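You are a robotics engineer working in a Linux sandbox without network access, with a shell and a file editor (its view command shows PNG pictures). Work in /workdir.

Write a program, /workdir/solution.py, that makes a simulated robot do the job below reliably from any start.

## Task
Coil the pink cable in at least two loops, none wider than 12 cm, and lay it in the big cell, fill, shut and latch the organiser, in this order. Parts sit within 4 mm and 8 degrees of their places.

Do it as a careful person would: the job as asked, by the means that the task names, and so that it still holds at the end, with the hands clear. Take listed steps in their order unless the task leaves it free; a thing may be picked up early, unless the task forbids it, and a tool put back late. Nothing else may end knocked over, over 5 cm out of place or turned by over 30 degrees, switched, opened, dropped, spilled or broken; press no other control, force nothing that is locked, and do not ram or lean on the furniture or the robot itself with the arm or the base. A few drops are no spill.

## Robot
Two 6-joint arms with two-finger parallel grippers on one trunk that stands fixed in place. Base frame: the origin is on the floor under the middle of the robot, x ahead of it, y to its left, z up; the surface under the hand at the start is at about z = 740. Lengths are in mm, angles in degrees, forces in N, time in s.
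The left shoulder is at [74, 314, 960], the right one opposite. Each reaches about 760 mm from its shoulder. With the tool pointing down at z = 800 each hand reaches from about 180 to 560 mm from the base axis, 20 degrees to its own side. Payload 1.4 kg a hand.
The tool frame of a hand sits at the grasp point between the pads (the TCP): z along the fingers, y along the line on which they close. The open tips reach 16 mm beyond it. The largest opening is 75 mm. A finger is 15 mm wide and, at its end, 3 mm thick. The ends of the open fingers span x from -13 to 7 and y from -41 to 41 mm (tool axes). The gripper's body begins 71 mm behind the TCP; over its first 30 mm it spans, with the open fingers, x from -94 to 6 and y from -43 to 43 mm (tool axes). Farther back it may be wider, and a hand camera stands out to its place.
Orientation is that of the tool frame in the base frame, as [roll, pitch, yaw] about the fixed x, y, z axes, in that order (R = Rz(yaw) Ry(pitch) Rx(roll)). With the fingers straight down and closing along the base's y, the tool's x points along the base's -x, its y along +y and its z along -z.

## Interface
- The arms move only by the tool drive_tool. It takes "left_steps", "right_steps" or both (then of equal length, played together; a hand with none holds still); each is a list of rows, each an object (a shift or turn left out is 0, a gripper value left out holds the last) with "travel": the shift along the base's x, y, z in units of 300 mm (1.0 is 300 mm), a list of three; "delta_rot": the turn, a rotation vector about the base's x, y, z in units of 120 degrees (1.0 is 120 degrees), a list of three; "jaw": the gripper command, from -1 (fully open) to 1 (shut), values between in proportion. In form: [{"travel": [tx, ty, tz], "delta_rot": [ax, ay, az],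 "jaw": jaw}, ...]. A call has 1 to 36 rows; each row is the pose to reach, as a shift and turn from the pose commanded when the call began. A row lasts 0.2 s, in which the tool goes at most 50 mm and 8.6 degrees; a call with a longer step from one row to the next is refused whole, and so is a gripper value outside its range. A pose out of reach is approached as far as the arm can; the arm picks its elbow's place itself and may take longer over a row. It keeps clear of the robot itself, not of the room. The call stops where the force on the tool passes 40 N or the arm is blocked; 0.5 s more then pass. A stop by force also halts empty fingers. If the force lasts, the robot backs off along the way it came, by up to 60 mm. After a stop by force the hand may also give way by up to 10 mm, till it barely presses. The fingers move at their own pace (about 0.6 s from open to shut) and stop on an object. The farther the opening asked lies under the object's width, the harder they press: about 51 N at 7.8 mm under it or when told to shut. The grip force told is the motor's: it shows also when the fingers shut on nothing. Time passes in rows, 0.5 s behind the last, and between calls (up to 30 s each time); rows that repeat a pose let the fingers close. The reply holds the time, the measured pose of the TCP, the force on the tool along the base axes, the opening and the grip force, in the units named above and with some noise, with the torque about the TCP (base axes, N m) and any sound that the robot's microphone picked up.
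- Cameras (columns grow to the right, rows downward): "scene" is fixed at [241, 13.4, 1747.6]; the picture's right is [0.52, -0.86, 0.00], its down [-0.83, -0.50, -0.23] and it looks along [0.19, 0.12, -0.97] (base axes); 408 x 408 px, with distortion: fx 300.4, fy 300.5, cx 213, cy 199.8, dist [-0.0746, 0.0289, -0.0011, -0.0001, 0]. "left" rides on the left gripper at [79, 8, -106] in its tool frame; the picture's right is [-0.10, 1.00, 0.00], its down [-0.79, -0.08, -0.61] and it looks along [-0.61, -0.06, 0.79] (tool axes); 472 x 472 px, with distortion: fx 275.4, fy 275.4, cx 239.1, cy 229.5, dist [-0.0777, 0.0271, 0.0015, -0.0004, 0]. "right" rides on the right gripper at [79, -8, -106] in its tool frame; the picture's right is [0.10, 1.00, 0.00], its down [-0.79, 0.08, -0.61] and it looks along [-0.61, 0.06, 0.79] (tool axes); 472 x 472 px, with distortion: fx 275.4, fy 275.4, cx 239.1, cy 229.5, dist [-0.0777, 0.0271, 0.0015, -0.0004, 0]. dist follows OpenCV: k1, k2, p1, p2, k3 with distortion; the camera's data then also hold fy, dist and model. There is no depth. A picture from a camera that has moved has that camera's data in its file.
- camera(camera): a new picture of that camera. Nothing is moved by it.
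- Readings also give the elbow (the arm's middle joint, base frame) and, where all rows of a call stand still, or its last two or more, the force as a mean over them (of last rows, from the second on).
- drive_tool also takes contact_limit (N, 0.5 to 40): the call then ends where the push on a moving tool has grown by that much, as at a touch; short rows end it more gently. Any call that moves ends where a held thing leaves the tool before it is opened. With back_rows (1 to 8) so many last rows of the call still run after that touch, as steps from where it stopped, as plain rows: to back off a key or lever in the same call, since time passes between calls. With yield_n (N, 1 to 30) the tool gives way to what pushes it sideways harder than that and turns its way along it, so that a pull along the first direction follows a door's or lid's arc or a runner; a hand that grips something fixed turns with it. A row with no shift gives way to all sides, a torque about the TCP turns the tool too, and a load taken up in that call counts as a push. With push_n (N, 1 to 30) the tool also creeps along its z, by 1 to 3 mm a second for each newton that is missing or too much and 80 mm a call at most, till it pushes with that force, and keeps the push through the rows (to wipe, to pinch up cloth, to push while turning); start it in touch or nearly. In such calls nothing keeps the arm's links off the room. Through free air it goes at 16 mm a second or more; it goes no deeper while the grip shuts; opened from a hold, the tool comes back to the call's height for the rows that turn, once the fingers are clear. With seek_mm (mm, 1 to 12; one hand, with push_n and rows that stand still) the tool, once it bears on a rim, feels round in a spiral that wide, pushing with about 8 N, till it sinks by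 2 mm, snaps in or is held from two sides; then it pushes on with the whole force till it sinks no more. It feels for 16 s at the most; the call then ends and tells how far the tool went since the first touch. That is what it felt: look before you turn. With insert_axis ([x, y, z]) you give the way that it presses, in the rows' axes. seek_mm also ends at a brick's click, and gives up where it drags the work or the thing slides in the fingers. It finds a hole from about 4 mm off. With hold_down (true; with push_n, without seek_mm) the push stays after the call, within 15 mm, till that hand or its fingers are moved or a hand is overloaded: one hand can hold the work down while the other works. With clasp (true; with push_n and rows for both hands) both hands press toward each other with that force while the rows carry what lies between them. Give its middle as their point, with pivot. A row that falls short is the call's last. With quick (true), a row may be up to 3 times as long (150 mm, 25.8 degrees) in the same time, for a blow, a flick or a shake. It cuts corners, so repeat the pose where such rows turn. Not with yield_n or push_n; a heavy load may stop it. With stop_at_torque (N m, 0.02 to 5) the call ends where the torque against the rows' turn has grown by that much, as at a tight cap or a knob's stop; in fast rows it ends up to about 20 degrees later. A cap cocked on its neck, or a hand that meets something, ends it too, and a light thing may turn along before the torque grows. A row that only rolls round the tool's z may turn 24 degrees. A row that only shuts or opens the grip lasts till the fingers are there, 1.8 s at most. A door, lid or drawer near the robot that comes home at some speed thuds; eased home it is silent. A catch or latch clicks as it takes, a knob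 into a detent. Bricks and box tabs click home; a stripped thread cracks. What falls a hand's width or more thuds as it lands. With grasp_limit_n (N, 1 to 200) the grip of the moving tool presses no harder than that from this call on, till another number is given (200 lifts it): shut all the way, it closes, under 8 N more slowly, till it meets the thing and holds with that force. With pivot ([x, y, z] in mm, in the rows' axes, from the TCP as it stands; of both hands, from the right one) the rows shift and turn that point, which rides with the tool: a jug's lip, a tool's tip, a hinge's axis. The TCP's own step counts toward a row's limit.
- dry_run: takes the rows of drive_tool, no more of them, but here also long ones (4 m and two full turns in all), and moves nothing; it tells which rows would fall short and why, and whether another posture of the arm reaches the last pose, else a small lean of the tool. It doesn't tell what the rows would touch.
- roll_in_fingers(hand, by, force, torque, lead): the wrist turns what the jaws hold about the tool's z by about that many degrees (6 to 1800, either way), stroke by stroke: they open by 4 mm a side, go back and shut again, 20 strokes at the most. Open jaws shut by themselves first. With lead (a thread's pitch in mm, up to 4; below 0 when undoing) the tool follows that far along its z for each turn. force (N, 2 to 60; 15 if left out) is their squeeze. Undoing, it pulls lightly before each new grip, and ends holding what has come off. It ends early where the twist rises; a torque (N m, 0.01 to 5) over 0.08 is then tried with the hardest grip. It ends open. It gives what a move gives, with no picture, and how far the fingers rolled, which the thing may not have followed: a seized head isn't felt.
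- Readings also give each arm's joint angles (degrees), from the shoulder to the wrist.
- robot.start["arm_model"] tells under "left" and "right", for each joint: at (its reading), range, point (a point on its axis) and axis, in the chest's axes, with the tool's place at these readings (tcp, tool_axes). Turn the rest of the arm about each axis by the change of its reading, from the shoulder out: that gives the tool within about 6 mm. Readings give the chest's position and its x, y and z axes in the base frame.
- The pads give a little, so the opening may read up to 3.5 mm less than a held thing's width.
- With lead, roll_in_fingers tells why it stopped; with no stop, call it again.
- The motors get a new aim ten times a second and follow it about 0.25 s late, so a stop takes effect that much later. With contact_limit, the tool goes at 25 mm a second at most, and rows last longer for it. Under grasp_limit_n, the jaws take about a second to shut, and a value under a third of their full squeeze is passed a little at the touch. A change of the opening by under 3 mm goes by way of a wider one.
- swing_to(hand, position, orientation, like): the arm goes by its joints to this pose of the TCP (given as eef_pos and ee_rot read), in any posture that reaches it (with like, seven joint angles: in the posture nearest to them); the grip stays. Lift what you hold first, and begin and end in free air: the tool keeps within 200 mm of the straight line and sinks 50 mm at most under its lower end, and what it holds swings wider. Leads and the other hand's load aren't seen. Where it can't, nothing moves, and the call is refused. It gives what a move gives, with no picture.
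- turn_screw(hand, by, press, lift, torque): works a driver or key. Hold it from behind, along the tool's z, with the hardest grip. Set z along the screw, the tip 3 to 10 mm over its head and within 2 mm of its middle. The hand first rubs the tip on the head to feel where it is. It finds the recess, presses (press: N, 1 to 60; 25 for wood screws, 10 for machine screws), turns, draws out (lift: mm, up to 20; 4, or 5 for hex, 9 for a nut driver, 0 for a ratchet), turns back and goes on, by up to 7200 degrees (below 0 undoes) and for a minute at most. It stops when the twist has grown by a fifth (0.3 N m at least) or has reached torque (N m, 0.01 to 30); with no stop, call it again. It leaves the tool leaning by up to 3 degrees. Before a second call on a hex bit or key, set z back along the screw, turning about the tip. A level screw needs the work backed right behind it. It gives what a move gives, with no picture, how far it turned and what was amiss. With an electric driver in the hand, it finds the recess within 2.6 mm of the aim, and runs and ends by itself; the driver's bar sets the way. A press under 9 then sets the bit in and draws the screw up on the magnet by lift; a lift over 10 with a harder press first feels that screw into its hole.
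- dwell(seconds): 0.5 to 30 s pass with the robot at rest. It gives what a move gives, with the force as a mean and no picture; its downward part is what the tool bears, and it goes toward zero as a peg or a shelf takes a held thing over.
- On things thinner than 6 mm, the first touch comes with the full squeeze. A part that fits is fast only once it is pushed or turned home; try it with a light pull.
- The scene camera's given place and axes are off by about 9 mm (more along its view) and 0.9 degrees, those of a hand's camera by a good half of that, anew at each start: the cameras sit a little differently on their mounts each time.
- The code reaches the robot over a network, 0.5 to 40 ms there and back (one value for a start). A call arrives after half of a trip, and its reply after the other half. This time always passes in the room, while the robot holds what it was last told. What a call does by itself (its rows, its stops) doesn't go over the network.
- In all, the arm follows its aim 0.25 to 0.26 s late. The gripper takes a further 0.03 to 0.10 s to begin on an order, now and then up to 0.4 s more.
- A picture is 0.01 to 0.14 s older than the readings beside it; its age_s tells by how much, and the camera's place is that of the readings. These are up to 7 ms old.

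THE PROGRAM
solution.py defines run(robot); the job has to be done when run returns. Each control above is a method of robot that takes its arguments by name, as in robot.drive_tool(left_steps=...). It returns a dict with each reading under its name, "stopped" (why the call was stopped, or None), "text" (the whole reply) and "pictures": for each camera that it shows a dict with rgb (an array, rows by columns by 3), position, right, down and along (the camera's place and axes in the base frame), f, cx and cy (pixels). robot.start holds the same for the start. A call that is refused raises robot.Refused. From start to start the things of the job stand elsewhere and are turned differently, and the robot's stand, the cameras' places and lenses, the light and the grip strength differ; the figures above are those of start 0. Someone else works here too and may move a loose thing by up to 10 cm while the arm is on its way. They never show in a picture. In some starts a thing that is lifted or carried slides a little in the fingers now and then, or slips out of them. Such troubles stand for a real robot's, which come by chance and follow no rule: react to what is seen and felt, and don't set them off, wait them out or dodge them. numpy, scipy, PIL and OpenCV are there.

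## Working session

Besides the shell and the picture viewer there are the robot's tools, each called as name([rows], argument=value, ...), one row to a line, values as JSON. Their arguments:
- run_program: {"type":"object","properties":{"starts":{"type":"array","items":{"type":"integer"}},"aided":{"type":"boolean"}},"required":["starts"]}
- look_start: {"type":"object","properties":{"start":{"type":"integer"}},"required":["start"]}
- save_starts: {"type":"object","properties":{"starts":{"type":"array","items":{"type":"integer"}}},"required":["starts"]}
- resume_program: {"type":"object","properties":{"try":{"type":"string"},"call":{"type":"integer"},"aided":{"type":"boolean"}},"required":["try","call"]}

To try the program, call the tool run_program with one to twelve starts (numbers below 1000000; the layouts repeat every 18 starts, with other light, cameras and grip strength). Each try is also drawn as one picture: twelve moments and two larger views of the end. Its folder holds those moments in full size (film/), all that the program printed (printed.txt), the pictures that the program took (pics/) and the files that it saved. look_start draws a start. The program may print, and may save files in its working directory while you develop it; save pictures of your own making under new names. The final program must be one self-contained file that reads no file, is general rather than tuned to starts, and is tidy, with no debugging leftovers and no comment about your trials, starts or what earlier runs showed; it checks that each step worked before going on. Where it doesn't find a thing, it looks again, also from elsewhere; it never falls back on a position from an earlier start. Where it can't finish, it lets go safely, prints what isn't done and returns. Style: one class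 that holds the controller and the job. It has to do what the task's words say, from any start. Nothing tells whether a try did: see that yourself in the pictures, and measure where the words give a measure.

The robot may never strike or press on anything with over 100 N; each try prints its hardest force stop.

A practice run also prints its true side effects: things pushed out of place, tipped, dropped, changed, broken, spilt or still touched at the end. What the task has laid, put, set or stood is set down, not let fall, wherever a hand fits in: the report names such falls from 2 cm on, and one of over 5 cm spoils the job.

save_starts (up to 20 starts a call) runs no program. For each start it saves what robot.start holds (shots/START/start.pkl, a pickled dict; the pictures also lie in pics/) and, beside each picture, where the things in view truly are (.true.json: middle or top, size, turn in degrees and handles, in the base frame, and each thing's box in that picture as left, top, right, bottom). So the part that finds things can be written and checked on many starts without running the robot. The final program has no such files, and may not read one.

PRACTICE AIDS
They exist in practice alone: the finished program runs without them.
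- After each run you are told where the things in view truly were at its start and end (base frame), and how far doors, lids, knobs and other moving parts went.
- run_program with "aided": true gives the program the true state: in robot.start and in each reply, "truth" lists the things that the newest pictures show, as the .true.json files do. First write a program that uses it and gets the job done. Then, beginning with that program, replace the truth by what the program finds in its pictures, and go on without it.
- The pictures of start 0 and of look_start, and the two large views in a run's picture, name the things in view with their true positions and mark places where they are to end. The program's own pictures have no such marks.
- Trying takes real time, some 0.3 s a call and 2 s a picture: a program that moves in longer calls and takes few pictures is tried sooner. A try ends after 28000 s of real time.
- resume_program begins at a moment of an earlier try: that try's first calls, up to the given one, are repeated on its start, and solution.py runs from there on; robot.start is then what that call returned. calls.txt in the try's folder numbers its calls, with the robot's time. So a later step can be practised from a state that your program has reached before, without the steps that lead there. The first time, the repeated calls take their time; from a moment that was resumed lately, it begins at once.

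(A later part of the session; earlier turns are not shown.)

```bash
cd /workdir && sed -n 1230,1682p dev/job.py; cat dev/t_f.py
```

```text
    def overhang(self, view, plug):
        """How far a plug sticks out over the big cell's walls."""
        point, pointing, width = plug
        return -self.inside(view, point + np.arange(-9, 1.3 * width + 1)[:, None] * heading(pointing)).min()

    def outline(self, view):
        """Points on the outline of all the pink in and round the big cell, on the level of the top of its walls."""
        mask = ndi.binary_opening(np.nan_to_num(self.pink_map(view, self.box[:2], 140, RIM + 3 + self.lift)) > 0.33)
        return np.argwhere(mask & ~ndi.binary_erosion(mask)) + self.box[:2] - 140

    def lies_inside(self, sense):
        """Whether a half that has been laid is in the big cell, but for what can be tucked in at the end."""
        for attempt in range(3):
            view = self.view_cell()
            self.save(view, 'cellB' if sense > 0 else 'cellA')
            plug = self.own_plug(view, self.box[:2], 140, sense, RIM + 3 + self.lift)
            self.note('laid', plug and round(self.overhang(view, plug), 1), np.sum(self.inside(view, self.outline(view)) < -5))
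            if sense < 0:
                return np.sum(self.inside(view, self.outline(view)) < -5) < 260
            if plug is None:
                plug = self.find_plug(sense)
                return plug is None or self.in_cell(plug[0]) > -30
            if not -0.5 < self.overhang(view, plug) < 55 or attempt == 2:
                return self.overhang(view, plug) < 15
            self.tuck(*plug)

    def spill(self, view):
        """Place, heading and thickness of a piece of the pink cable that lies on or over the big cell's walls, or None."""
        for plug in self.plugs(view, self.box[:2], 140, RIM + 3 + self.lift):
            if self.overhang(view, plug) > -0.5:
                return plug
        cells = self.outline(view)
        self.note('spill', view['hand'], np.sort(self.inside(view, cells))[[0, 8, 30]], np.round(self.local(self.camera(view)[0])))
        if np.sum(self.inside(view, cells) < 0) < 9:
            return None
        near = cells[np.linalg.norm(cells - cells[self.inside(view, cells).argmin()], axis=1) < 18]
        axis = np.linalg.svd(near - near.mean(0), full_matrices=False)[2][0]
        return near.mean(0), bearing(axis * np.sign(axis @ (near.mean(0) - self.box[:2]))), 7

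    def tuck(self, point, pointing, thick):
        """Put a piece that sticks out back into the big cell, a plug with a turn along its loop."""
        thick, sense = int(thick), 1 if thick < 14 else -1
        point = self.locate_strand(point, pointing, ['right'], thick)
        stance = point is not None and self.plug_stance(point, pointing, sense, 28 + thick)
        self.note('tuck', point, round(pointing), thick, stance)
        if not stance or not self.pinch_strand('right', point, facing(*stance[:2]), thick + 4):
            return
        yaw, lean, _ = stance
        side, plug = bearing(point[:2] - self.box[:2]), self.opening('right') > 5
        swing = sense * np.clip(60 + wrap(sense * (side - pointing) + 65), 0, 140) if plug else 0.0
        spot = self.box[:2] + 30 * heading(side + 20 * sense * plug)
        self.note('swing', self.opening('right'), round(swing))
        self.sweep('right', [(*point[:2], max(point[2], RIM) + 10, yaw), (*spot, RIM + 12, yaw + 1.15 * swing),
                             (*spot, TABLE + 12, yaw + swing)], lean, step=20)
        self.sink('right', TABLE + 11)
        self.let_go('right', 10)

    def wind(self):
        """Hold the middle of the pink cable over the big cell and lay each half round in it."""
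        line, middle = self.take_middle()
        lengths, self.ends = {-1: 4.0 * middle, 1: CABLE - 30 - 4 * middle}, {-1: line[0], 1: line[-1]}
        self.draw_aside(line, lengths[1])
        self.park('right')
        if not self.anchor(*LOBES[1]['anchor']):
            raise self.Failed('the left hand cannot hold the cable over the big cell')
        self.park_plug()
        self.keep(lengths=lengths)
        for sense in (1, -1):
            self.lobe(sense, lengths[sense])
        self.park('right')
        self.anchor(24, 44, 30, 12)
        self.anchor(24, 46, 12, 12)
        self.anchor(24, (46, 30, 16)[VARIANT % 3], 12, 12)
        self.let_go('left')
        self.park('left')

    def coil(self):
        """Coil the pink cable in the big cell."""
        self.wind()
        for attempt in range(7):
            for hand in HANDS[::-1]:
                self.park(OTHER[hand])
                view = self.view_cell(hand)
                self.save(view, 'cell' if hand == 'right' else 'cellL')
                spill = self.spill(view)
                if spill:
                    self.park('left')
                    self.tuck(*spill)
                    break
            else:
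                return
        raise self.Failed('the pink cable does not lie coiled in the big cell')

    def release(self):
        """Set down what the hands hold, and take them away."""
        for hand in HANDS[::-1]:
            if self.opening(hand) < 20:
                tip = self.tip(hand)
                self.rise(hand, self.target[hand][0][2] - max(0, tip[2] - self.relief(tip) - 18))
                self.let_go(hand)
            self.park(hand)

    # ---------------------------------------------------------------- the white cable

    def bundle_match(self, view, pose, camera, part):
        """How well the white cable's pattern at a pose (x, y, heading of its back, lift) correlates with a view."""
        pixels = self.project(view, self.placed(BUNDLE[part], pose), camera)
        seen = ndi.map_coordinates(view['bright'], pixels.T[::-1], order=1)
        return np.corrcoef(np.exp(seen), BUNDLE_SHADE[part])[0, 1] if seen.min() > 0 else 0.0

    def fit_bundle(self, view, pose, steps=(3, 3, 8, 0), part=slice(None)):
        """Score and pose of the best match of the white cable near a pose."""
        camera, pose = self.camera(view), np.array(pose, float)
        best = self.bundle_match(view, pose, camera, part)
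        for scale in (1, 1, 1, 0.5, 0.5, 0.5, 0.25, 0.25, 0.12, 0.12, 0.06):
            for step, sign in product(np.diag(steps)[np.nonzero(steps)], (scale, -scale)):
                score = self.bundle_match(view, pose + sign * step, camera, part)
                if score > best:
                    best, pose = score, pose + sign * step
        return best, pose

    def spot_bundle(self, view, centre, half):
        """Score and pose of the loose white cable in a view, searched this far round a place."""
        centre = np.asarray(centre, float)[:2]
        top = self.overhead(view, np.exp(view['bright']), centre, half + 30, 755.0, cell=2.0)
        places = centre + 2.0 * np.stack(np.mgrid[:len(top) - 30, :len(top) - 30], -1) - 2 * (half // 2)
        back, left = self.local(places)
        weight = np.where(self.off_box(places) > 0, 1, 0.8) * (ndi.minimum_filter(top, 25)[15:-15, 15:-15] > 0)
        weight[np.hypot(back + SMALL_CELL[1], left - SMALL_CELL[0]) < 25] = 0       # the cable that is packed already
        pattern = np.full((65, 65), 0.3, np.float32)
        pattern[tuple(np.int32(BUNDLE[:, 1::-1] + 32).clip(0, 64).T)] = BUNDLE_SHADE
        best = (0.0, np.r_[centre, 0, 0])
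        for yaw in range(0, 360, 12):
            turned = ndi.rotate(ndi.gaussian_filter(pattern, 1.0), yaw, reshape=False, order=1, cval=0.3)[2:-2:2, 2:-2:2]
            score = cv2.matchTemplate(top, turned, cv2.TM_CCOEFF_NORMED) * weight
            if score.max() > best[0]:
                best = score.max(), np.r_[places.reshape(-1, 2)[score.argmax()], yaw, 0]
        score, pose = self.fit_bundle(view, best[1])
        return score - 0.1 * (self.off_box(pose) == 0 and self.local(pose)[0] > HINGE), pose

    def find_bundle(self, last):
        """Pose of the loose white cable from a close view, looking first where it was last; or None."""
        places = [self.box[:2] + place for place in ([50, 270], [160, 230], [0, 350], [150, 360], [0, 150], [100, 0])]
        for place in last + places:
            view = self.look('left', place[:2], yaw=0.6 * self.radial('left', place), lean=5, height=930)
            score, pose = self.spot_bundle(view, place, 230) if view else (0, None)
            for aside in (0, 40) if score > 0.4 else ():
                radial = self.radial('left', pose)
                view = self.look('left', pose[:2] + 20 * heading(radial), yaw=radial + aside, height=845)
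                score, found = self.spot_bundle(view, pose, 110) if view else (0, None)
                self.note('bundle', round(score, 2), found)
                if score > 0.5:
                    return found
        return None

    def bundle_grip(self, pose, flip, lean, roll=0.0):
        """Pose of the left hand on the wide plug of the white cable."""
        rot, point = facing(pose[2] - 90 + flip, lean, roll), self.placed(WHITE_PLUG, pose)
        return self.resting('left', point, rot, 14, point[2]), rot

    def can_grip(self, pose, *stance):
        pos, rot = self.bundle_grip(pose, *stance)
        return all(self.reachable('left', pos + [0, 0, up], rot) for up in (-5, 60))

    def bundle_place(self):
        return np.r_[self.placed(SMALL_CELL)[:2], self.box[2], 2.0]

    def bundle_plan(self, pose):
        """A stance to pick the white cable up in, and where it goes: into its cell, or first to a handier place."""
        stances = [(flip, lean) for lean in (8, 0, 18, -10, 28) for flip in (0, 180)]
        for stance in stances:
            if self.can_grip(pose, *stance) and self.can_grip(self.bundle_place(), *stance):
                return (*stance, 0), self.bundle_place()
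        spot = np.array([330.0, self.placed([215, 0, 0])[1]])
        for roll, stance, aside in product((0, 10, -10, 20, -20, 30, -30), stances, (0, 30, -30, 60, -60, 85, -85)):
            handy = np.r_[spot, self.radial('left', spot) + 90 + aside, 0]
            if self.can_grip(pose, *stance, roll) and self.can_grip(handy, *stance) and self.can_grip(handy, 0, 8):
                return (*stance, roll), handy
        raise self.Failed('the white cable is out of reach')

    def take_bundle(self, pose, stance):
        """Pinch the white cable by its wide plug, after a look from right above; gives the hand's height over it."""
        pos, rot = self.bundle_grip(pose, *stance)
        self.approach('left', pos, rot, jaw=75)
        self.move('left', pos + [0, 0, 40], rot, step=20, hold=1)
        view = self.picture('left')
        if self.off_box(pose) == 0:
            (back, left), swing = self.local(pose), pose[2] - self.box[2]
            score = self.relocate(view, 24, 6)
            seen = np.r_[self.placed([left, back, 0])[:2], self.box[2] + swing, 0]
        else:
            score, seen = self.fit_bundle(view, pose)
        self.note('close', score, seen - pose)
        if score < 0.5:
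            return None
        seen[3] = pose[3]
        pos, rot = self.bundle_grip(seen, *stance)
        width = self.pinch('left', self.placed(WHITE_PLUG, seen), rot, 24, WHITE_PLUG[2] + seen[3], firmly=False, gently=seen[3] > 0)
        self.note('white', np.round(stance), width, self.pose('left')[0] - pos)
        return self.pose('left')[0][2] - pos[2] if 11 < width < 17 else None

    def held_miss(self, stance, over):
        """Shift and turn that bring the held white cable over its cell, from the holes in its plug and the cell's rim."""
        view = self.picture('left')
        self.relocate(view, 24, 6)
        pos, rot = self.pose('left')
        pose = np.r_[0, 0, bearing(rot[:2, 1]) + stance[0], -over]
        pose += np.insert(pos - self.bundle_grip(np.r_[pose[:3], 0], *stance[:2])[0], 2, 0)
        holes = self.placed(HOLES, pose)
        top = self.overhead(view, view['bright'], holes, (7, 10), holes[2], pose[2], 0.5)
        across, along = np.mgrid[-8:9, -5:6] / 2
        pair = cv2.matchTemplate(top, np.float32(-np.exp(-((np.abs(across) - 2.7) ** 2 + along ** 2) / 2.5)), cv2.TM_CCOEFF_NORMED)
        back, left = (np.array(np.unravel_index(pair.argmax(), pair.shape)) - (np.array(pair.shape) - 1) / 2) / 2
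        self.note('holes', round(pair.max(), 2), left, back)
        if pair.max() > 0.42:
            pose[:2] = self.placed([left, back, 0], pose)[:2]
        miss = self.bundle_place() - pose
        return miss[:2], wrap(miss[2])

    def set_bundle(self, goal, stance, over):
        """Carry the white cable to a place and lower it there, into the organiser by sight; False if it is lost."""
        def shift(miss, swing, height):
            now, (sent, rot) = self.pose('left')[0], self.target['left']
            self.move('left', sent + [*miss, pos[2] + over + height - now[2]], turn('z', swing) @ rot, step=6, hold=1)
            return self.pose('left')[0] - [*(now[:2] + miss), pos[2] + over + height]

        self.rise('left', self.pose('left')[0][2] + 45)
        pos, rot = self.bundle_grip(goal, *stance[:2])
        self.move('left', pos + [0, 0, 48], rot, step=25, angle=6)
        if self.opening('left') < 11:
            return False
        self.move('left', pos + [0, 0, 40], step=15, hold=1)
        if self.off_box(goal) > 0:
            shift([0, 0], 0, -3)
            return self.opening('left') > 11
        for aside in (0, 3, -3):
            miss, swing = self.held_miss(stance, over)
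            rest = shift(miss + aside * heading(self.box[2]), swing, 33)
            rest = shift(-rest[:2], 0, 26)
            rest = shift(-rest[:2], 0, 8)
            self.note('down', aside, miss, round(swing, 1), rest)
            if rest[2] < 12 or aside < 0 or self.opening('left') < 11:
                break
            self.move('left', self.target['left'][0] + [0, 0, 38], step=15, hold=1)
        for height in (2, -2) if rest[2] < 12 else ():
            miss, swing = self.held_miss(stance, over)
            self.note('centre', miss, round(swing, 1), shift(np.clip(miss, -4, 4), np.clip(swing, -4, 4), height))
        return self.opening('left') > 11

    def packed_bundle(self):
        """Pose of the white cable in its cell, with whether it sits right; None if it is not there."""
        view = self.view_box('left', SMALL_CELL, 855)
        lift = [0, 0, 0, 2 + self.lift]
        score, pose = self.fit_bundle(view, self.spot_bundle(view, self.bundle_place(), 30)[1] + lift, (1, 1, 3, 0))
        clear, rear = self.fit_bundle(view, np.r_[self.placed(SMALL_CELL * [1, -1, 1])[:2], self.box[2], 0] + lift, (1, 1, 3, 0))
        pose[3] = 2.0
        miss = self.bundle_place() - pose
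        self.note('packed', round(score, 2), round(clear, 2), np.array(self.local(pose)), round(wrap(miss[2]), 1), round(miss[3], 1), np.array(self.local(rear)))
        if score < 0.45:
            return None, False
        return pose, score > 0.85 * clear and np.linalg.norm(miss[:2]) < 3.2 and abs(wrap(miss[2]) - 1.5) < 5

    def fill(self):
        """Set the loose white cable in the empty small cell, the same way round as the other one."""
        self.park('right')
        pose, last = None, []
        for attempt in range(7):
            pose = self.find_bundle(last) if pose is None else pose
            if pose is None:
                continue
            stance, goal = self.bundle_plan(pose)
            over = self.take_bundle(pose, stance)
            carried = over is not None and self.set_bundle(goal, stance, over)
            self.grip('left', 23, hold=1)
            self.move('left', self.target['left'][0] + [0, 0, 70], step=20)
            last, boxed, pose = [goal if carried else self.tip('left')], self.off_box(goal if carried else pose) == 0, None
            if boxed:
                pose, right = self.packed_bundle()
                self.spy('packed')
                if right:
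                    return
        raise self.Failed('the white cable does not sit in its cell')

    # ---------------------------------------------------------------- the lid and the latches

    def view_box(self, hand, point=(33, 0, 0), height=890):
        """Look at a point of the organiser and take the organiser's pose anew; gives the view."""
        for aside, more in ((0, 0), (30, 0), (-30, 40), (0, 80)):
            place = self.placed(point)[:2]
            view = self.look(hand, place, yaw=self.radial(hand, place) + SIDE[hand] * aside, height=height + more)
            if view and self.relocate(view):
                return view
        raise self.Failed('the organiser was not found again')

    def wall_grip(self, radius, lean, angle=LID_OPEN, box=None):
        """Pose of the left hand as it pinches the lid's left wall, with the lid at this angle."""
        box = self.box if box is None else box
        rot = facing(box[2], lean + LID_OPEN - angle)
        return self.placed([134.5, *lid_point(radius, 1, angle)], box) - rot @ PAD, rot

    def wall_stance(self, angles, boxes):
        """Radius and lean with which the left hand can hold the lid at these angles and places, or None."""
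        for lean, radius in product((5, 15, 25, -8), (90, 70, 105)):
            if all(self.reachable('left', *self.wall_grip(radius, lean, angle, box), 6) for angle, box in product(angles, boxes)):
                return radius, lean
        return None

    def take_lid(self, radius, lean):
        """Pinch the left wall of the open lid; False if the fingers do not find it."""
        pos, rot = self.wall_grip(radius, lean)
        self.approach('left', pos, rot, jaw=24)
        if 0.4 < self.pinch('left', pos + rot @ PAD, rot, 24, lid_point(radius, 6)[1], firmly=False, gently=True) < 4:
            return True
        self.note('no wall', self.opening('left'))
        self.let_go('left')
        return False

    def prop(self, hand, angles, depths, outside):
        """Poses in which the shut fingers, coming from their side, touch the lid's edge on its outside or inside."""
        sideways = np.r_[heading(self.box[2] + 90), 0]
        for roll, lean in sorted(product((50, 40, 60), (0, 12, -12, 24, -24, 36, -36)), key=lambda pair: abs(pair[0] - 50) + abs(pair[1])):
            rot, poses = facing(self.box[2], lean, -SIDE[hand] * roll), []
            for angle, depth in zip(angles, depths):
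                normal = np.r_[heading(self.box[2]) * np.sin(np.radians(angle)), np.cos(np.radians(angle))] * (1 if outside else -1)
                edge = self.placed([33.3 + SIDE[hand] * 100, *lid_point(100, 8 * outside, angle)])
                section = np.array([[x, y, 0] for x in (7, -9 - depth) for y in (-5, 5)]) @ rot.T
                section -= np.outer(section @ sideways, rot[:, 2]) / (rot[:, 2] @ sideways)
                poses.append((edge + (depth - TIP) * rot[:, 2] - (section @ normal).min() * normal, rot))
            if all(self.reachable(hand, *pose) for pose in poses):
                return poses
        return None

    def lid_plan(self):
        """How the left hand raises the lid, the right one pushes it over and the left one lowers it."""
        return (self.wall_stance((LID_OPEN, 160, 132), [self.box]), self.prop('right', (148, 134, 118, 103, 88, 76, 66), [30] * 7, True),
                self.prop('left', (62, 48, 35, 24, 15), (30, 30, 26, 18, 10), False))

    def latch_pose(self, hand, back, height):
        """Pose with the near fingertip at a point before a latch, and the far one over the lid."""
        rot = turn(np.r_[heading(self.box[2] + 90), 0], -14.5) @ facing(self.box[2] - 90 * SIDE[hand])
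        return self.placed([LATCHES[hand], back, height]) - TIP * rot[:, 2] + SIDE[hand] * 36 * rot[:, 1], rot

    def handy(self, box):
        """Whether the hands could fill, shut and latch the organiser if it stood there."""
        now, self.box = self.box, box
        good = (all(self.reachable(hand, *self.latch_pose(hand, -80, height)) for hand, height in product(HANDS, (750, 790)))
                and self.can_grip(self.bundle_place() - [8, 0, 0, 0], 0, 8) and None not in self.lid_plan())
        self.box = now
        return good

    def make_room(self):
        """Slide the organiser by its lid, if the hands cannot work on it where it stands, and no farther than they need."""
        for attempt in range(3):
            self.park('left')
            middle = self.placed([33, 0, 0])[:2]
            for shift, swing in sorted(product(range(-40, 81, 8), range(-30, 31, 5)), key=lambda pair: np.hypot(pair[0], 1.8 * pair[1])):
                goal = np.r_[middle + [shift, 0] - 33 * heading(self.box[2] + swing + 90), self.box[2] + swing]
                if abs(goal[2]) <= abs(self.box[2]) + 5 and self.handy(goal):
                    break
            else:
                raise self.Failed('the organiser stands out of reach')
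            self.note('room', shift, swing)
            if shift == swing == 0:
                return
            goal += (goal - self.box) * 0.1
            stance = self.wall_stance([LID_OPEN], [self.box, goal])
            if stance and self.take_lid(*stance):
                self.drive('left', *[self.wall_grip(*stance, 185, box) for box in np.linspace(self.box, goal, 3)], step=10, angle=3)
                self.move('left', *self.wall_grip(*stance, box=goal), hold=1)
                self.let_go('left')
                self.box = goal
            self.view_box('left')
        self.park('left')

    def lid_angle(self, view):
        """The angle at which the lid's lines fit a view best."""
        def support(angle):
            found = self.edges(view, self.box, lid_lines(angle)[[1, 4, 5, 6, 7]], 2.5)
            return np.sum(np.abs(self.edge_terms(view, self.box, found)[0]) < 1.2)
        angles = [0, 3, 6, 10, 15, 22, *range(72, 110, 3), 182, 185, LID_OPEN]
        self.note('lid', [(angle, support(angle)) for angle in sorted(angles, key=support)[-3:]])
        return max(angles, key=support)

    def swing_lid(self, upright):
        """Raise the lid with the left hand, push it over with the right one, and ease it down with the left."""
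        self.park('left')
        stance, push, catch = self.lid_plan()
        if stance is None or push is None:
            raise self.Failed('the lid is out of reach')
        if not upright:
            if not self.take_lid(*stance):
                return
            self.drive('left', *[self.wall_grip(*stance, angle) for angle in np.linspace(180, 132, 6)], step=15, angle=5)
            self.view_box('right', (-25, -15, 0), 900)
            push = self.lid_plan()[1] or push
            self.move('right', self.target['right'][0] + [0, -100, 20])
        right = np.r_[heading(self.box[2] - 90), 0]
        self.move('right', push[0][0] + 80 * right + [0, 0, 60], push[0][1], jaw=0)
        self.drive('right', (push[0][0] + 50 * right, push[0][1]), *push[:2], step=15)
        if not upright:
            self.grip('left', 24, hold=1)
            pos, rot = self.target['left']
            self.move('left', pos - 25 * rot[:, 2], step=10)
            self.move('left', pos - 50 * rot[:, 2] - 70 * right + [0, 0, 30], jaw=0)
        catch = self.lid_plan()[2] or catch
        if catch:
            self.move('left', catch[0][0] - 60 * right, catch[0][1], jaw=0)
            self.move('left', *catch[0], step=20)
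        self.drive('right', *push[2:], step=12)
        self.move('right', push[-1][0] + 70 * right + [0, 0, 50])
        if catch:
            self.drive('left', *catch[1:], step=12)
            self.move('left', catch[-1][0] - 35 * right + [0, 0, 2], step=8)
        self.park('right')

    def shut(self):
        """Shut the lid."""
        for attempt in range(4):
            self.rise('left', 900)
            view = self.view_box('left', height=930)
            angle = self.lid_angle(view)
            if angle < 30:
                return
            if angle > 150:
                self.make_room()
            self.swing_lid(angle < 150)
        raise self.Failed('the lid is not shut')

    def latch(self, hand):
        """Fold a latch down with the near finger, press the lid with the far one, and squeeze till it clicks."""
        self.park(OTHER[hand])
        for press in (9, 13, 16):
            self.view_box(hand)
            self.move(hand, *self.latch_pose(hand, -73, 830), jaw=72)
            self.move(hand, *self.latch_pose(hand, -73, 787), step=15)
            lag = np.clip(self.pose(hand)[0] - self.target[hand][0], -8, 8)
            self.move(hand, self.latch_pose(hand, -72, 760)[0] - lag, step=5, hold=1)
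            clicks = self.clicks
            self.spy('down')
            self.move(hand, self.latch_pose(hand, -72, 758 - press)[0] - lag, step=5)
            self.note('pressed', self.pose(hand)[0] - self.latch_pose(hand, -72, 758)[0])
            for width, force in ((67, 7), (63, 7), (59, 200), (52, 200)):
                self.grip(hand, width, hold=3, grasp_limit_n=force)
                if self.clicks > clicks:
                    break
            self.spy((width, force))
            home = self.clicks > clicks
            self.move(hand, self.target[hand][0] + [0, 0, press + 4], step=5, grasp_limit_n=200)
            self.move(hand, self.target[hand][0] + [0, 0, 60], step=20, jaw=75)
            if home:
                return
        raise self.Failed(f'the {hand} latch did not click')

def test(s, robot):
    s.survey()
    s.keep('cal')
    s.make_room()
    s.coil()
    s.keep('coiled')
    s.fill(); s.shut()
    s.latch('left'); s.latch('right')
    s.park('right'); s.show(s.view_box('left'), s.placed([33, 0, 0])[:2], 130, height=770); s.park('left'); s.note('DONE')
```

```bash
cd /workdir && cat dev/hook.py; cat dev/t.sh dev/s.sh; ls runs | grep 069; echo; cut -c1-170 runs/069_start45/log.txt | tail -45
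```

```text
import pickle, traceback, os
VARIANT = int(os.getcwd().split('start')[-1]) if 'start' in os.getcwd() else 0
class Debug(Job):
    def note(self, *words):
        print(round(self.reply['t'], 1), *words, file=open('log.txt', 'a'))

    def keep(self, name='state', **more):
        pickle.dump(dict(error=self.error, box=self.box, level=self.level, ends=self.ends, kinks=self.kinks, start={k: v for k, v in self.robot.start.items() if k != 'pictures'}, **more), open(name + '.pkl', 'wb'))
        self.note(name.upper(), more)

    def save(self, view, name):
        self.show(view, self.box[:2], 110, height=RIM + 3 + self.lift)
        cv2.imwrite(name + '.png', np.uint8(np.clip(1.3 * self.overhead(view, view['rgb'][..., ::-1].copy(), self.box[:2], 85, 748 + self.lift, self.box[2], 0.5), 0, 255))[::-1, ::-1])

    def plot(self, top, cells):
        im = cv2.cvtColor(np.uint8(np.clip(np.nan_to_num(top, nan=.3), 0, 1) * 255), cv2.COLOR_GRAY2BGR)
        for k, c in enumerate(cells[::4]): cv2.circle(im, (int(c[1]), int(c[0])), 9 if k == 26 else 2, (0, 0, 255), -1)
        for a, b in LINES[[0, 1, 2, 3, 4, 10, 11, 12, 13]]: cv2.line(im, *(tuple(np.int32(self.placed(p)[:2] - MAP_CENTRE + MAP_HALF)[::-1].tolist()) for p in (a, b)), (0, 160, 0), 2)
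        c = int(np.clip(self.box[1] - 120 - MAP_CENTRE[1] + MAP_HALF[1], 310, 610)); im = np.vstack([im, np.zeros((59, im.shape[1], 3), np.uint8)])[:, c - 310:c + 310]
        self.tile(im[::-1, ::-1].copy())

    def snap(self, tag='', half=260):
        shot = self.robot.camera(camera='scene')['pictures']['scene']
        view = dict(focal=np.array([shot['f'], shot['fy']]), middle=np.array([shot['cx'], shot['cy']]), dist=np.array(shot['dist'], float))
        cam = np.array(shot['position'], float), np.array([shot['right'], shot['down'], shot['along']], float).T
        g = np.linspace(half, -half, 240); P = np.dstack([*np.meshgrid(self.box[0] + g, self.box[1] - 90 + g, indexing='ij'), np.full((240, 240), 750)])
        px = self.project(view, P, cam).astype(np.float32); im = cv2.remap(np.asarray(shot['rgb'], np.float32), px[..., 0], px[..., 1], cv2.INTER_CUBIC)
        im = np.uint8(np.clip(im[..., ::-1] * 110 / im.mean(), 0, 255)).copy(); cv2.putText(im, tag, (3, 14), 0, .5, (0, 255, 255), 1); self.tile(im)

    def spy(self, tag):
        truth = self.robot.camera(camera='scene').get('truth') or []
        box = [t for t in truth if t['name'] == 'guest cable organiser']; rel = []
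        for t in truth if box else ():
            if 'white' in t['name']:
                d = np.array(t['centre']) - box[0]['centre']; rel.append(np.array([d[:2] @ heading(box[0]['yaw'] + 90), d[:2] @ heading(box[0]['yaw'] + 180) + 33.4, t['centre'][2] - 752, wrap(t['yaw'] - box[0]['yaw'])]))
        self.note('spy', tag, *[t.get('now') if 'now' in t else np.r_[t['centre'], t['yaw']] for t in sorted(truth, key=lambda t: t['name']) if 'organiser' in t['name'] and abs(t.get('now', 0) - 88) > .3], *sorted(rel, key=lambda r: r[0]))

    def raw(self, hand, box=(90, 390)):
        v = self.picture(hand); a, b = box; im = cv2.resize(np.uint8(np.clip(v['rgb'][a - 40:b - 40, a:b, ::-1] * 1.4, 0, 255)), (240, 240), interpolation=cv2.INTER_AREA)
        self.tile(im)

    def tile(self, im):
        self.tiles = getattr(self, 'tiles', []) + [cv2.resize(im, (160, 160), interpolation=cv2.INTER_AREA)]
        tiles = self.tiles + [np.zeros_like(self.tiles[0])] * (-len(self.tiles) % 12)
        cv2.imwrite('tiles.png', np.vstack([np.hstack(tiles[k:k + 12]) for k in range(0, len(tiles), 12)]))

    def show(self, view, centre, half, strand=(), cell=None, yaw=0, width=0, height=TABLE + 3):
        im = np.uint8(np.clip(self.overhead(view, view['rgb'][..., ::-1].copy(), centre, half, height) * 1.3, 0, 255))
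        for p in strand[9::10]: cv2.circle(im, (int(p[1]), int(p[0])), 3, (255, 255, 0), -1)
        for sg in (-1, 1) if cell is not None else ():
            a, b = (cell + sg * (width + 3) / 2 * heading(yaw + 90) + k * heading(yaw) for k in (-6, 6))
            cv2.line(im, (int(a[1]), int(a[0])), (int(b[1]), int(b[0])), (0, 255, 0), 2)
        self.tile(im[::-1, ::-1].copy())


def run(robot):
    np.set_printoptions(precision=1, suppress=True, linewidth=200, legacy='1.25')
    if 'RESUME' in globals():
        now = robot.start; robot.start = pickle.load(open(f'/workdir/runs/{RESUME}/cal.pkl', 'rb'))['start']; s = Debug(robot)
        s.__dict__.update(pickle.load(open(f'/workdir/runs/{RESUME}/{globals().get("STATE", "state")}.pkl', 'rb'))); s.reply = {**s.reply, **now}
        [s.resume(h) for h in HANDS]
    else: s = Debug(robot)
    try: test(s, robot)
    except Exception: s.note(traceback.format_exc()[-900:]); print('EXC')
Debug.heard = lambda s: [s.note('SOUND', l[-90:]) for l in s.reply['text'].split('\n') if any(w in l for w in ('click', 'thud', 'crack'))]
cd /workdir; r=$1; shift; for n in "$@"; do echo "== $n"; grep -v -e ' pinch [lr]' -e '^  ' -e 'sweep \[\]' -e ' box ' -e relocate -e ' plug ' -e ' spy' runs/${r}_start$n/log.txt | sed 's/, /,/g; s/  */ /g; s/array//g' | cut -c1-${W:-100} | tail -${N:-25}; done
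python - $r "$@" <<'Q'
import cv2,numpy as np,sys
I=[cv2.imread(f'runs/{sys.argv[1]}_start{n}/tiles.png') for n in sys.argv[2:]]
cv2.imwrite('v/a.png',np.vstack([np.vstack([i,np.full((4,i.shape[1],3),255,np.uint8)]) for i in I if i is not None]))
Q
cd /workdir; date; for d in runs/$1_*; do echo "${d#runs/} tuck $(grep -c ' tuck' $d/log.txt) redo $(grep -c REDO $d/log.txt) str $(grep -c straighten $d/log.txt) short $(grep -c 'short:' $d/log.txt) turned $(grep -o 'turned [0-9]*' $d/log.txt | cut -c8- | tr '\n' ' ') $(grep -e COILED $d/log.txt | cut -d' ' -f1) $(grep -v '^$' $d/log.txt | tail -1 | sed 's/.*Failed://' | cut -c1-100)"; done
python - $1 <<'Q' 2>/dev/null
import cv2,numpy as np,glob,sys
ims=[]
for d in sorted(glob.glob(f'runs/{sys.argv[1]}_start*')):
    im=[cv2.imread(f'{d}/{n}.png') for n in ('cellB','cellA','cell')]; im=np.vstack([np.zeros((280,280,3),np.uint8) if i is None else cv2.resize(np.uint8(np.clip(i*(105/i.mean()),0,255)),(280,280),interpolation=cv2.INTER_AREA) for i in im])
    if not im.any(): continue
    cv2.putText(im,d[14:],(4,18),0,.6,(0,255,255),2); cv2.circle(im,(140,700),99,(0,255,0),1); ims.append(im)
ims+=[ims[0]*0]*(-len(ims)%6)
cv2.imwrite('v/a.png',np.vstack([np.hstack(ims[k:k+6]) for k in range(0,len(ims),6)]))
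Q
069_start0
069_start1
069_start13
069_start23
069_start29
069_start3
069_start38
069_start45
069_start51
069_start53
069_start7
069_start8

502.4 close True [ 1.9 -0.3 -0.4 -2. ]
508.9 white [0 8 0] 0.0 [ 3.7 -0.2  1.5]
518.9 relocate 12 36 [ 34.3 -51.9   0. ] -0.1
520.7 no box 9.195248
523.3 relocate 13 101 [ 33.8   8.9 -28. ] -1.1
523.3 packed 0.46 0.04 [-19.7 111.4] 83.8 0.0 [ 29.6 107.8]
523.3 spy packed [361. 136. 859. -64.] 88.4 200.0 87.2 [-33.3  95.2 119.   16. ] [ 33.8 100.4 111.    0. ]
527.3 relocate 12 45 [-12.2 -27.9  -3.7] 1.6
527.3 close False [ 0.  0.  0. -2.]
536.7 relocate 10 61 [116.   26.1  22.5] -1.1
536.7 packed 0.45 -0.05 [-20.5  86.9] -100.5 0.0 [ 24.1 101.6]
536.7 spy packed [475. 142. 821. -31.] 88.4 200.0 63.3 [-32.6  95.5  83.   15. ] [35.8 98.1 73.   0. ]
542.6 bundle 0.4 [637.5 468.7 103.    0. ]
542.6 bundle 0 None
551.0 bundle 0 None
551.0 bundle 0 None
553.5 bundle 0 None
553.5 bundle 0 None
559.6 bundle 0.42 [608.1 204.1  74.    0. ]
561.7 bundle 0.47 [538.  354.3 318.    0. ]
566.2 bundle 0.44 [637.2 631.3 320.5   0. ]
569.1 bundle 0.13 [660.8 541.9 255.6   0. ]
576.0 bundle 0 None
576.0 bundle 0 None
586.7 bundle 0.45 [641.7 635.7 319.    0. ]
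589.0 bundle 0.15 [666.8 535.6 305.    0. ]
597.1 bundle 0 None
597.1 bundle 0 None
601.8 bundle 0.36 [594.4 397.  123.5   0. ]
603.8 bundle 0.27 [606.7 420.8  34.5   0. ]
611.1 bundle 0.47 [523.6 603.3 159.5   0. ]
612.9 bundle 0.51 [528.7 596.4 165.    0. ]
615.4 close 0.5362522418579185 [-3.4  0.   2.1  0. ]
620.4 white [ 0 28  0] 0.0 [ 2.6  1.4 -0.7]
623.0 Traceback (most recent call last):
  File "solution.py", line 1757, in run
    try: test(s, robot)
         ~~~~^^^^^^^^^^
  File "solution.py", line 1690, in test
    s.fill(); s.shut()
    ~~~~~~^^
  File "solution.py", line 1512, in fill
    raise self.Failed('the white cable does not sit in its cell')
<run_path>.Job.Failed: the white cable does not sit in its cell
```

```bash
cd /workdir && cut -c1-170 runs/069_start23/log.txt | tail -60; echo ------; cut -c1-170 runs/069_start51/log.txt | tail -50
```

```text
99.9 cable [ 512. -176.] -15 16 0 1
102.7 grip [ 509.5 -177.5  744. ] -14 (-13.706805401627175, 24, -13.706805401627175)
109.5 sweep [] (-14, -8, -8) (-90, 0, 0)
131.2 relocate 27 225 [-0.6  0.5  0.1] -0.5
131.2 cable [ 498. -212.] -73 19 0 1
133.1 left grip (0, array([ -69.9, -153.2]), array([ 80., 260.,  12.]))
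138.1 strand left [ 249.2 -165.1] 80 0.71 [ 249.2 -165.1  753. ]
144.9 holds left 12.0 108 1.4 53.1
144.9 sweep [] (-100, 0, 0) (-135, 0, 0)
162.5 relocate 28 235 [ 0.9 -0.4 -0. ] -1.2
162.5 cable [ 502. -216.] 63 19 0 1
164.4 left grip (-8, array([-58.6, -48.3]), array([-126., -111.,  -12.]))
171.2 strand right [261.4 -60.6] -126 0.63 [262.3 -61.2 770.5]
182.3 holds left 8.2 27 0.0 37.3
184.7 short: 13 ['row 9 (row 9: the arm would meet the other arm; short by 8.0 mm and 1.0 degrees)']
186.3 strand right [ 508.1 -102.9] -109 0.59 [ 510.8 -104.3  743. ]
197.0 sweep [] (-95, 0, 0) (-45, 0, 0)
213.1 own -1 [ 169. -227.] 12.4 1.8 3.3
214.2 grip [ 486.6 -241.6  744. ] -63 (-63.338842308789424, 0, -63.338842308789424)
222.5 sweep [] (-63, 0, 0) (-85, 0, 0)
226.7 STATE {'lengths': {-1: 392.0, 1: 463.0}}
242.5 no tail
252.7 own 1 [  48. -191.] 11.8 3.0 4.3
254.5 no tail
262.6 own 1 [  48. -191.] 11.8 0.3 4.3
264.4 grip [ 367.7 -202.9  744. ] -2 (-1.8791226114524306, 0, -1.8791226114524306)
273.3 straighten None
277.4 strand right [ 365.5 -200.1] -7 0.7 [ 365.3 -202.1  743. ]
284.7 sweep [] (-7, 0, 0) (-7, 0, 0)
289.4 pull clear [ 365.3 -202.1  743. ]
290.7 own 1 [ 120. -233.] 12.4 1.5 2.9
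292.1 own 1 [ 126. -227.] 12.4 0.7 2.7
300.4 tail 52 [ 138. -168.] -64 yaw -64 0 30 1.6 bend -68
300.4 sweep [] (-64, 0, 0) (-70, 0, 0)
311.6 taut None 463
311.6 sweep [] (-85, 0, 0) (-85, 0, 0)
315.9 holds left 0.0 0 0.0 37.0
315.9 Traceback (most recent call last):
  File "solution.py", line 1757, in run
    try: test(s, robot)
         ~~~~^^^^^^^^^^
  File "solution.py", line 1688, in test
    s.coil()
    ~~~~~~^^
  File "solution.py", line 1309, in coil
    self.wind()
    ~~~~~~~~~^^
  File "solution.py", line 1299, in wind
    self.lobe(sense, lengths[sense])
    ~~~~~~~~~^^^^^^^^^^^^^^^^^^^^^^^
  File "solution.py", line 1191, in lobe
    self.kink(sense, length)
    ~~~~~~~~~^^^^^^^^^^^^^^^
  File "solution.py", line 1140, in kink
    self.check_anchor()
    ~~~~~~~~~~~~~~~~~^^
  File "solution.py", line 1155, in check_anchor
    raise self.Failed('the pink cable slipped from the left hand')
<run_path>.Job.Failed: the pink cable slipped from the left hand

------
555.0 holes 0.47 3.5 -2.0
556.1 centre [ 0.2 -2.8] -0.1 [-0.8  2.2 -1.6]
556.1 relocate 24 149 [-0.1  0.1 -0.1] -0.9
556.1 holes 0.46 3.5 -1.5
557.2 centre [ 0.5 -2. ] -0.2 [-0.6  1.7  2.4]
562.2 relocate 31 254 [3.8 3.2 0.2] -1.0
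562.2 packed 0.77 0.65 [-33.8  97.3] 0.9 0.0 [ 31.4 100.3]
562.2 spy packed [ 304.   45.  753. -108.] 88.5 188.4 [-32.1  96.6   0.    1. ] [33.1 99.9  0.   0. ]
566.4 relocate 31 234 [-1.6 -3.3 -0.2] -0.9
566.4 close True [-1.3 -3.3 -0.2 -2. ]
574.2 white [0 8 0] 13.8 [ 1.8 -0.6 -1.2]
576.8 relocate 23 99 [-0.4  3.2  1.4] 3.2
576.8 holes 0.41 -7.0 -3.0
580.7 down 0 [-6.5 -0.5] 1.4 [ 0.3 -0.7 16.4]
582.0 relocate 24 187 [-3.9 -3.  -0.1] -0.5
582.0 holes 0.5 -1.0 0.0
586.1 down 3 [ 1.4 -5. ] -0.2 [ 2.  -2.3 16.3]
587.4 relocate 25 176 [0.6 0.1 0. ] -0.7
587.4 holes 0.52 -1.0 0.0
591.1 down -3 [ 1.9 -2.4] -0.2 [-0.6  0.3  0. ]
591.1 relocate 24 152 [-1.5 -1.  -0. ] -1.1
591.1 holes 0.41 -1.0 -0.5
592.3 centre [ 1.7 -3.2] 0.2 [-2.6  0.9 -1.4]
592.3 relocate 24 152 [0.2 0.5 0.1] -1.2
592.3 holes 0.43 -1.0 0.0
593.3 centre [2.9 0.6] 0.2 [-2.   0.3  2.4]
598.3 relocate 30 254 [2.1 3.6 0.4] -0.8
598.3 packed 0.77 0.66 [-34.  100.9] 0.9 0.0 [ 32.  100.3]
598.3 spy packed [ 299.   46.  753. -106.] 88.5 188.4 [-31.9 101.2   0.    0. ] [34.1 99.4  0.  -1. ]
600.7 relocate 36 262 [ 1.2 -2.9 -0.3] -0.4
600.7 lid [(182, 58), (185, 65), (188.4, 140)]
603.4 room 0 0
619.1 relocate 33 265 [-1.6  0.3 -0. ] -0.1
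640.4 SOUND heard: thud
646.0 relocate 34 260 [ 1.  -2.7 -4.7] 0.2
646.0 lid [(3, 41), (22, 53), (0, 67)]
647.2 relocate 32 226 [0.4 1.6 0.3] 0.9
653.0 SOUND heard: click
653.0 spy down [ 300.   43.  753. -111.] 15.9 -0.0 88.7 [-32.1 100.3   0.    1. ] [ 33.1 100.7   0.    1. ]
654.2 pressed [ 3.6 -2.4 -2.9]
656.2 SOUND heard: click
656.2 spy (67, 7) [ 306.   40.  753. -111.] -0.0 -0.0 88.7 [-31.2 100.7   0.    0. ] [ 34.  101.1   0.    0. ]
666.5 relocate 30 211 [ 4.2 -1.3 -0.2] 0.9
671.2 SOUND heard: click
671.2 spy down [ 306.   40.  753. -111.] 0.0 -0.0 16.0 [-31.5 101.6   0.    0. ] [ 32.7 101.7   0.    1. ]
672.3 pressed [-0.6  0.7 -2.1]
673.9 SOUND heard: click
673.9 spy (67, 7) [ 306.   40.  753. -111.] 0.0 -0.0 -0.0 [-31.5 101.6   0.    0. ] [ 32.7 101.7   0.    1. ]
682.6 relocate 33 239 [ 0.6 -1.8 -0.1] 1.0
685.3 DONE
```

```bash
cd /workdir && cut -c1-150 runs/069_start45/log.txt | grep -n COILED; cut -c1-150 runs/069_start45/log.txt | sed -n '/COILED/,/508.9/p'; ls runs/069_start45/film runs/069_start45; grep -n "" runs/069_start45/calls.txt | tail -3
```

```text
100:457.4 COILED {}
457.4 COILED {}
461.1 bundle 0.76 [342.9 330.3 123.5   0. ]
463.8 close 0.7380213617874587 [-2.4  0.8 -1.   0. ]
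469.2 white [0 8 0] 13.9 [ 2.   0.8 -2.6]
477.5 relocate 25 136 [5.3 0.7 0.3] 1.0
477.5 holes 0.59 6.5 -2.5
481.5 down 0 [ 2.4 -7.7] -0.0 [ 1.  -1.2 16.8]
482.8 relocate 25 99 [ 0.7  0.6 -0.1] 2.3
482.8 holes 0.61 6.0 -3.0
486.6 down 3 [ 5.  -1.3] 0.4 [ 5.  -2.6 16.4]
488.0 relocate 23 99 [0.6 1.  0.3] 2.2
488.0 holes 0.59 7.0 -3.0
491.8 down -3 [ 2.9 -1.6] 0.1 [ 1.1 -0.4 16.2]
497.8 relocate 32 258 [-4.4 -1.  -0.2] -1.7
497.8 packed 0.78 0.69 [-31.5  96.8] -17.0 0.0 [ 31.  100.6]
497.8 spy packed [ 316.  120.  753. -122.] 88.5 188.4 [-29.8  96.2   0.   19. ] [32.8 99.9  0.   0. ]
502.4 relocate 27 170 [ 1.3 -0.1 -0.4] -0.5
502.4 close True [ 1.9 -0.3 -0.4 -2. ]
508.9 white [0 8 0] 0.0 [ 3.7 -0.2  1.5]
runs/069_start45:
cal.pkl
calls.txt
cell.png
cellA.png
cellB.png
cellL.png
coiled.pkl
film
film.png
log.txt
pics
printed.txt
solution.py
state.pkl
tiles.png

runs/069_start45/film:
00_0s.png
01_26s.png
02_73s.png
03_96s.png
04_121s.png
05_153s.png
06_215s.png
07_270s.png
08_335s.png
09_414s.png
10_537s.png
11_623s.png
481:481 620.4 s drive_tool
482:482 621.7 s drive_tool
483:483 623.0 s drive_tool
```

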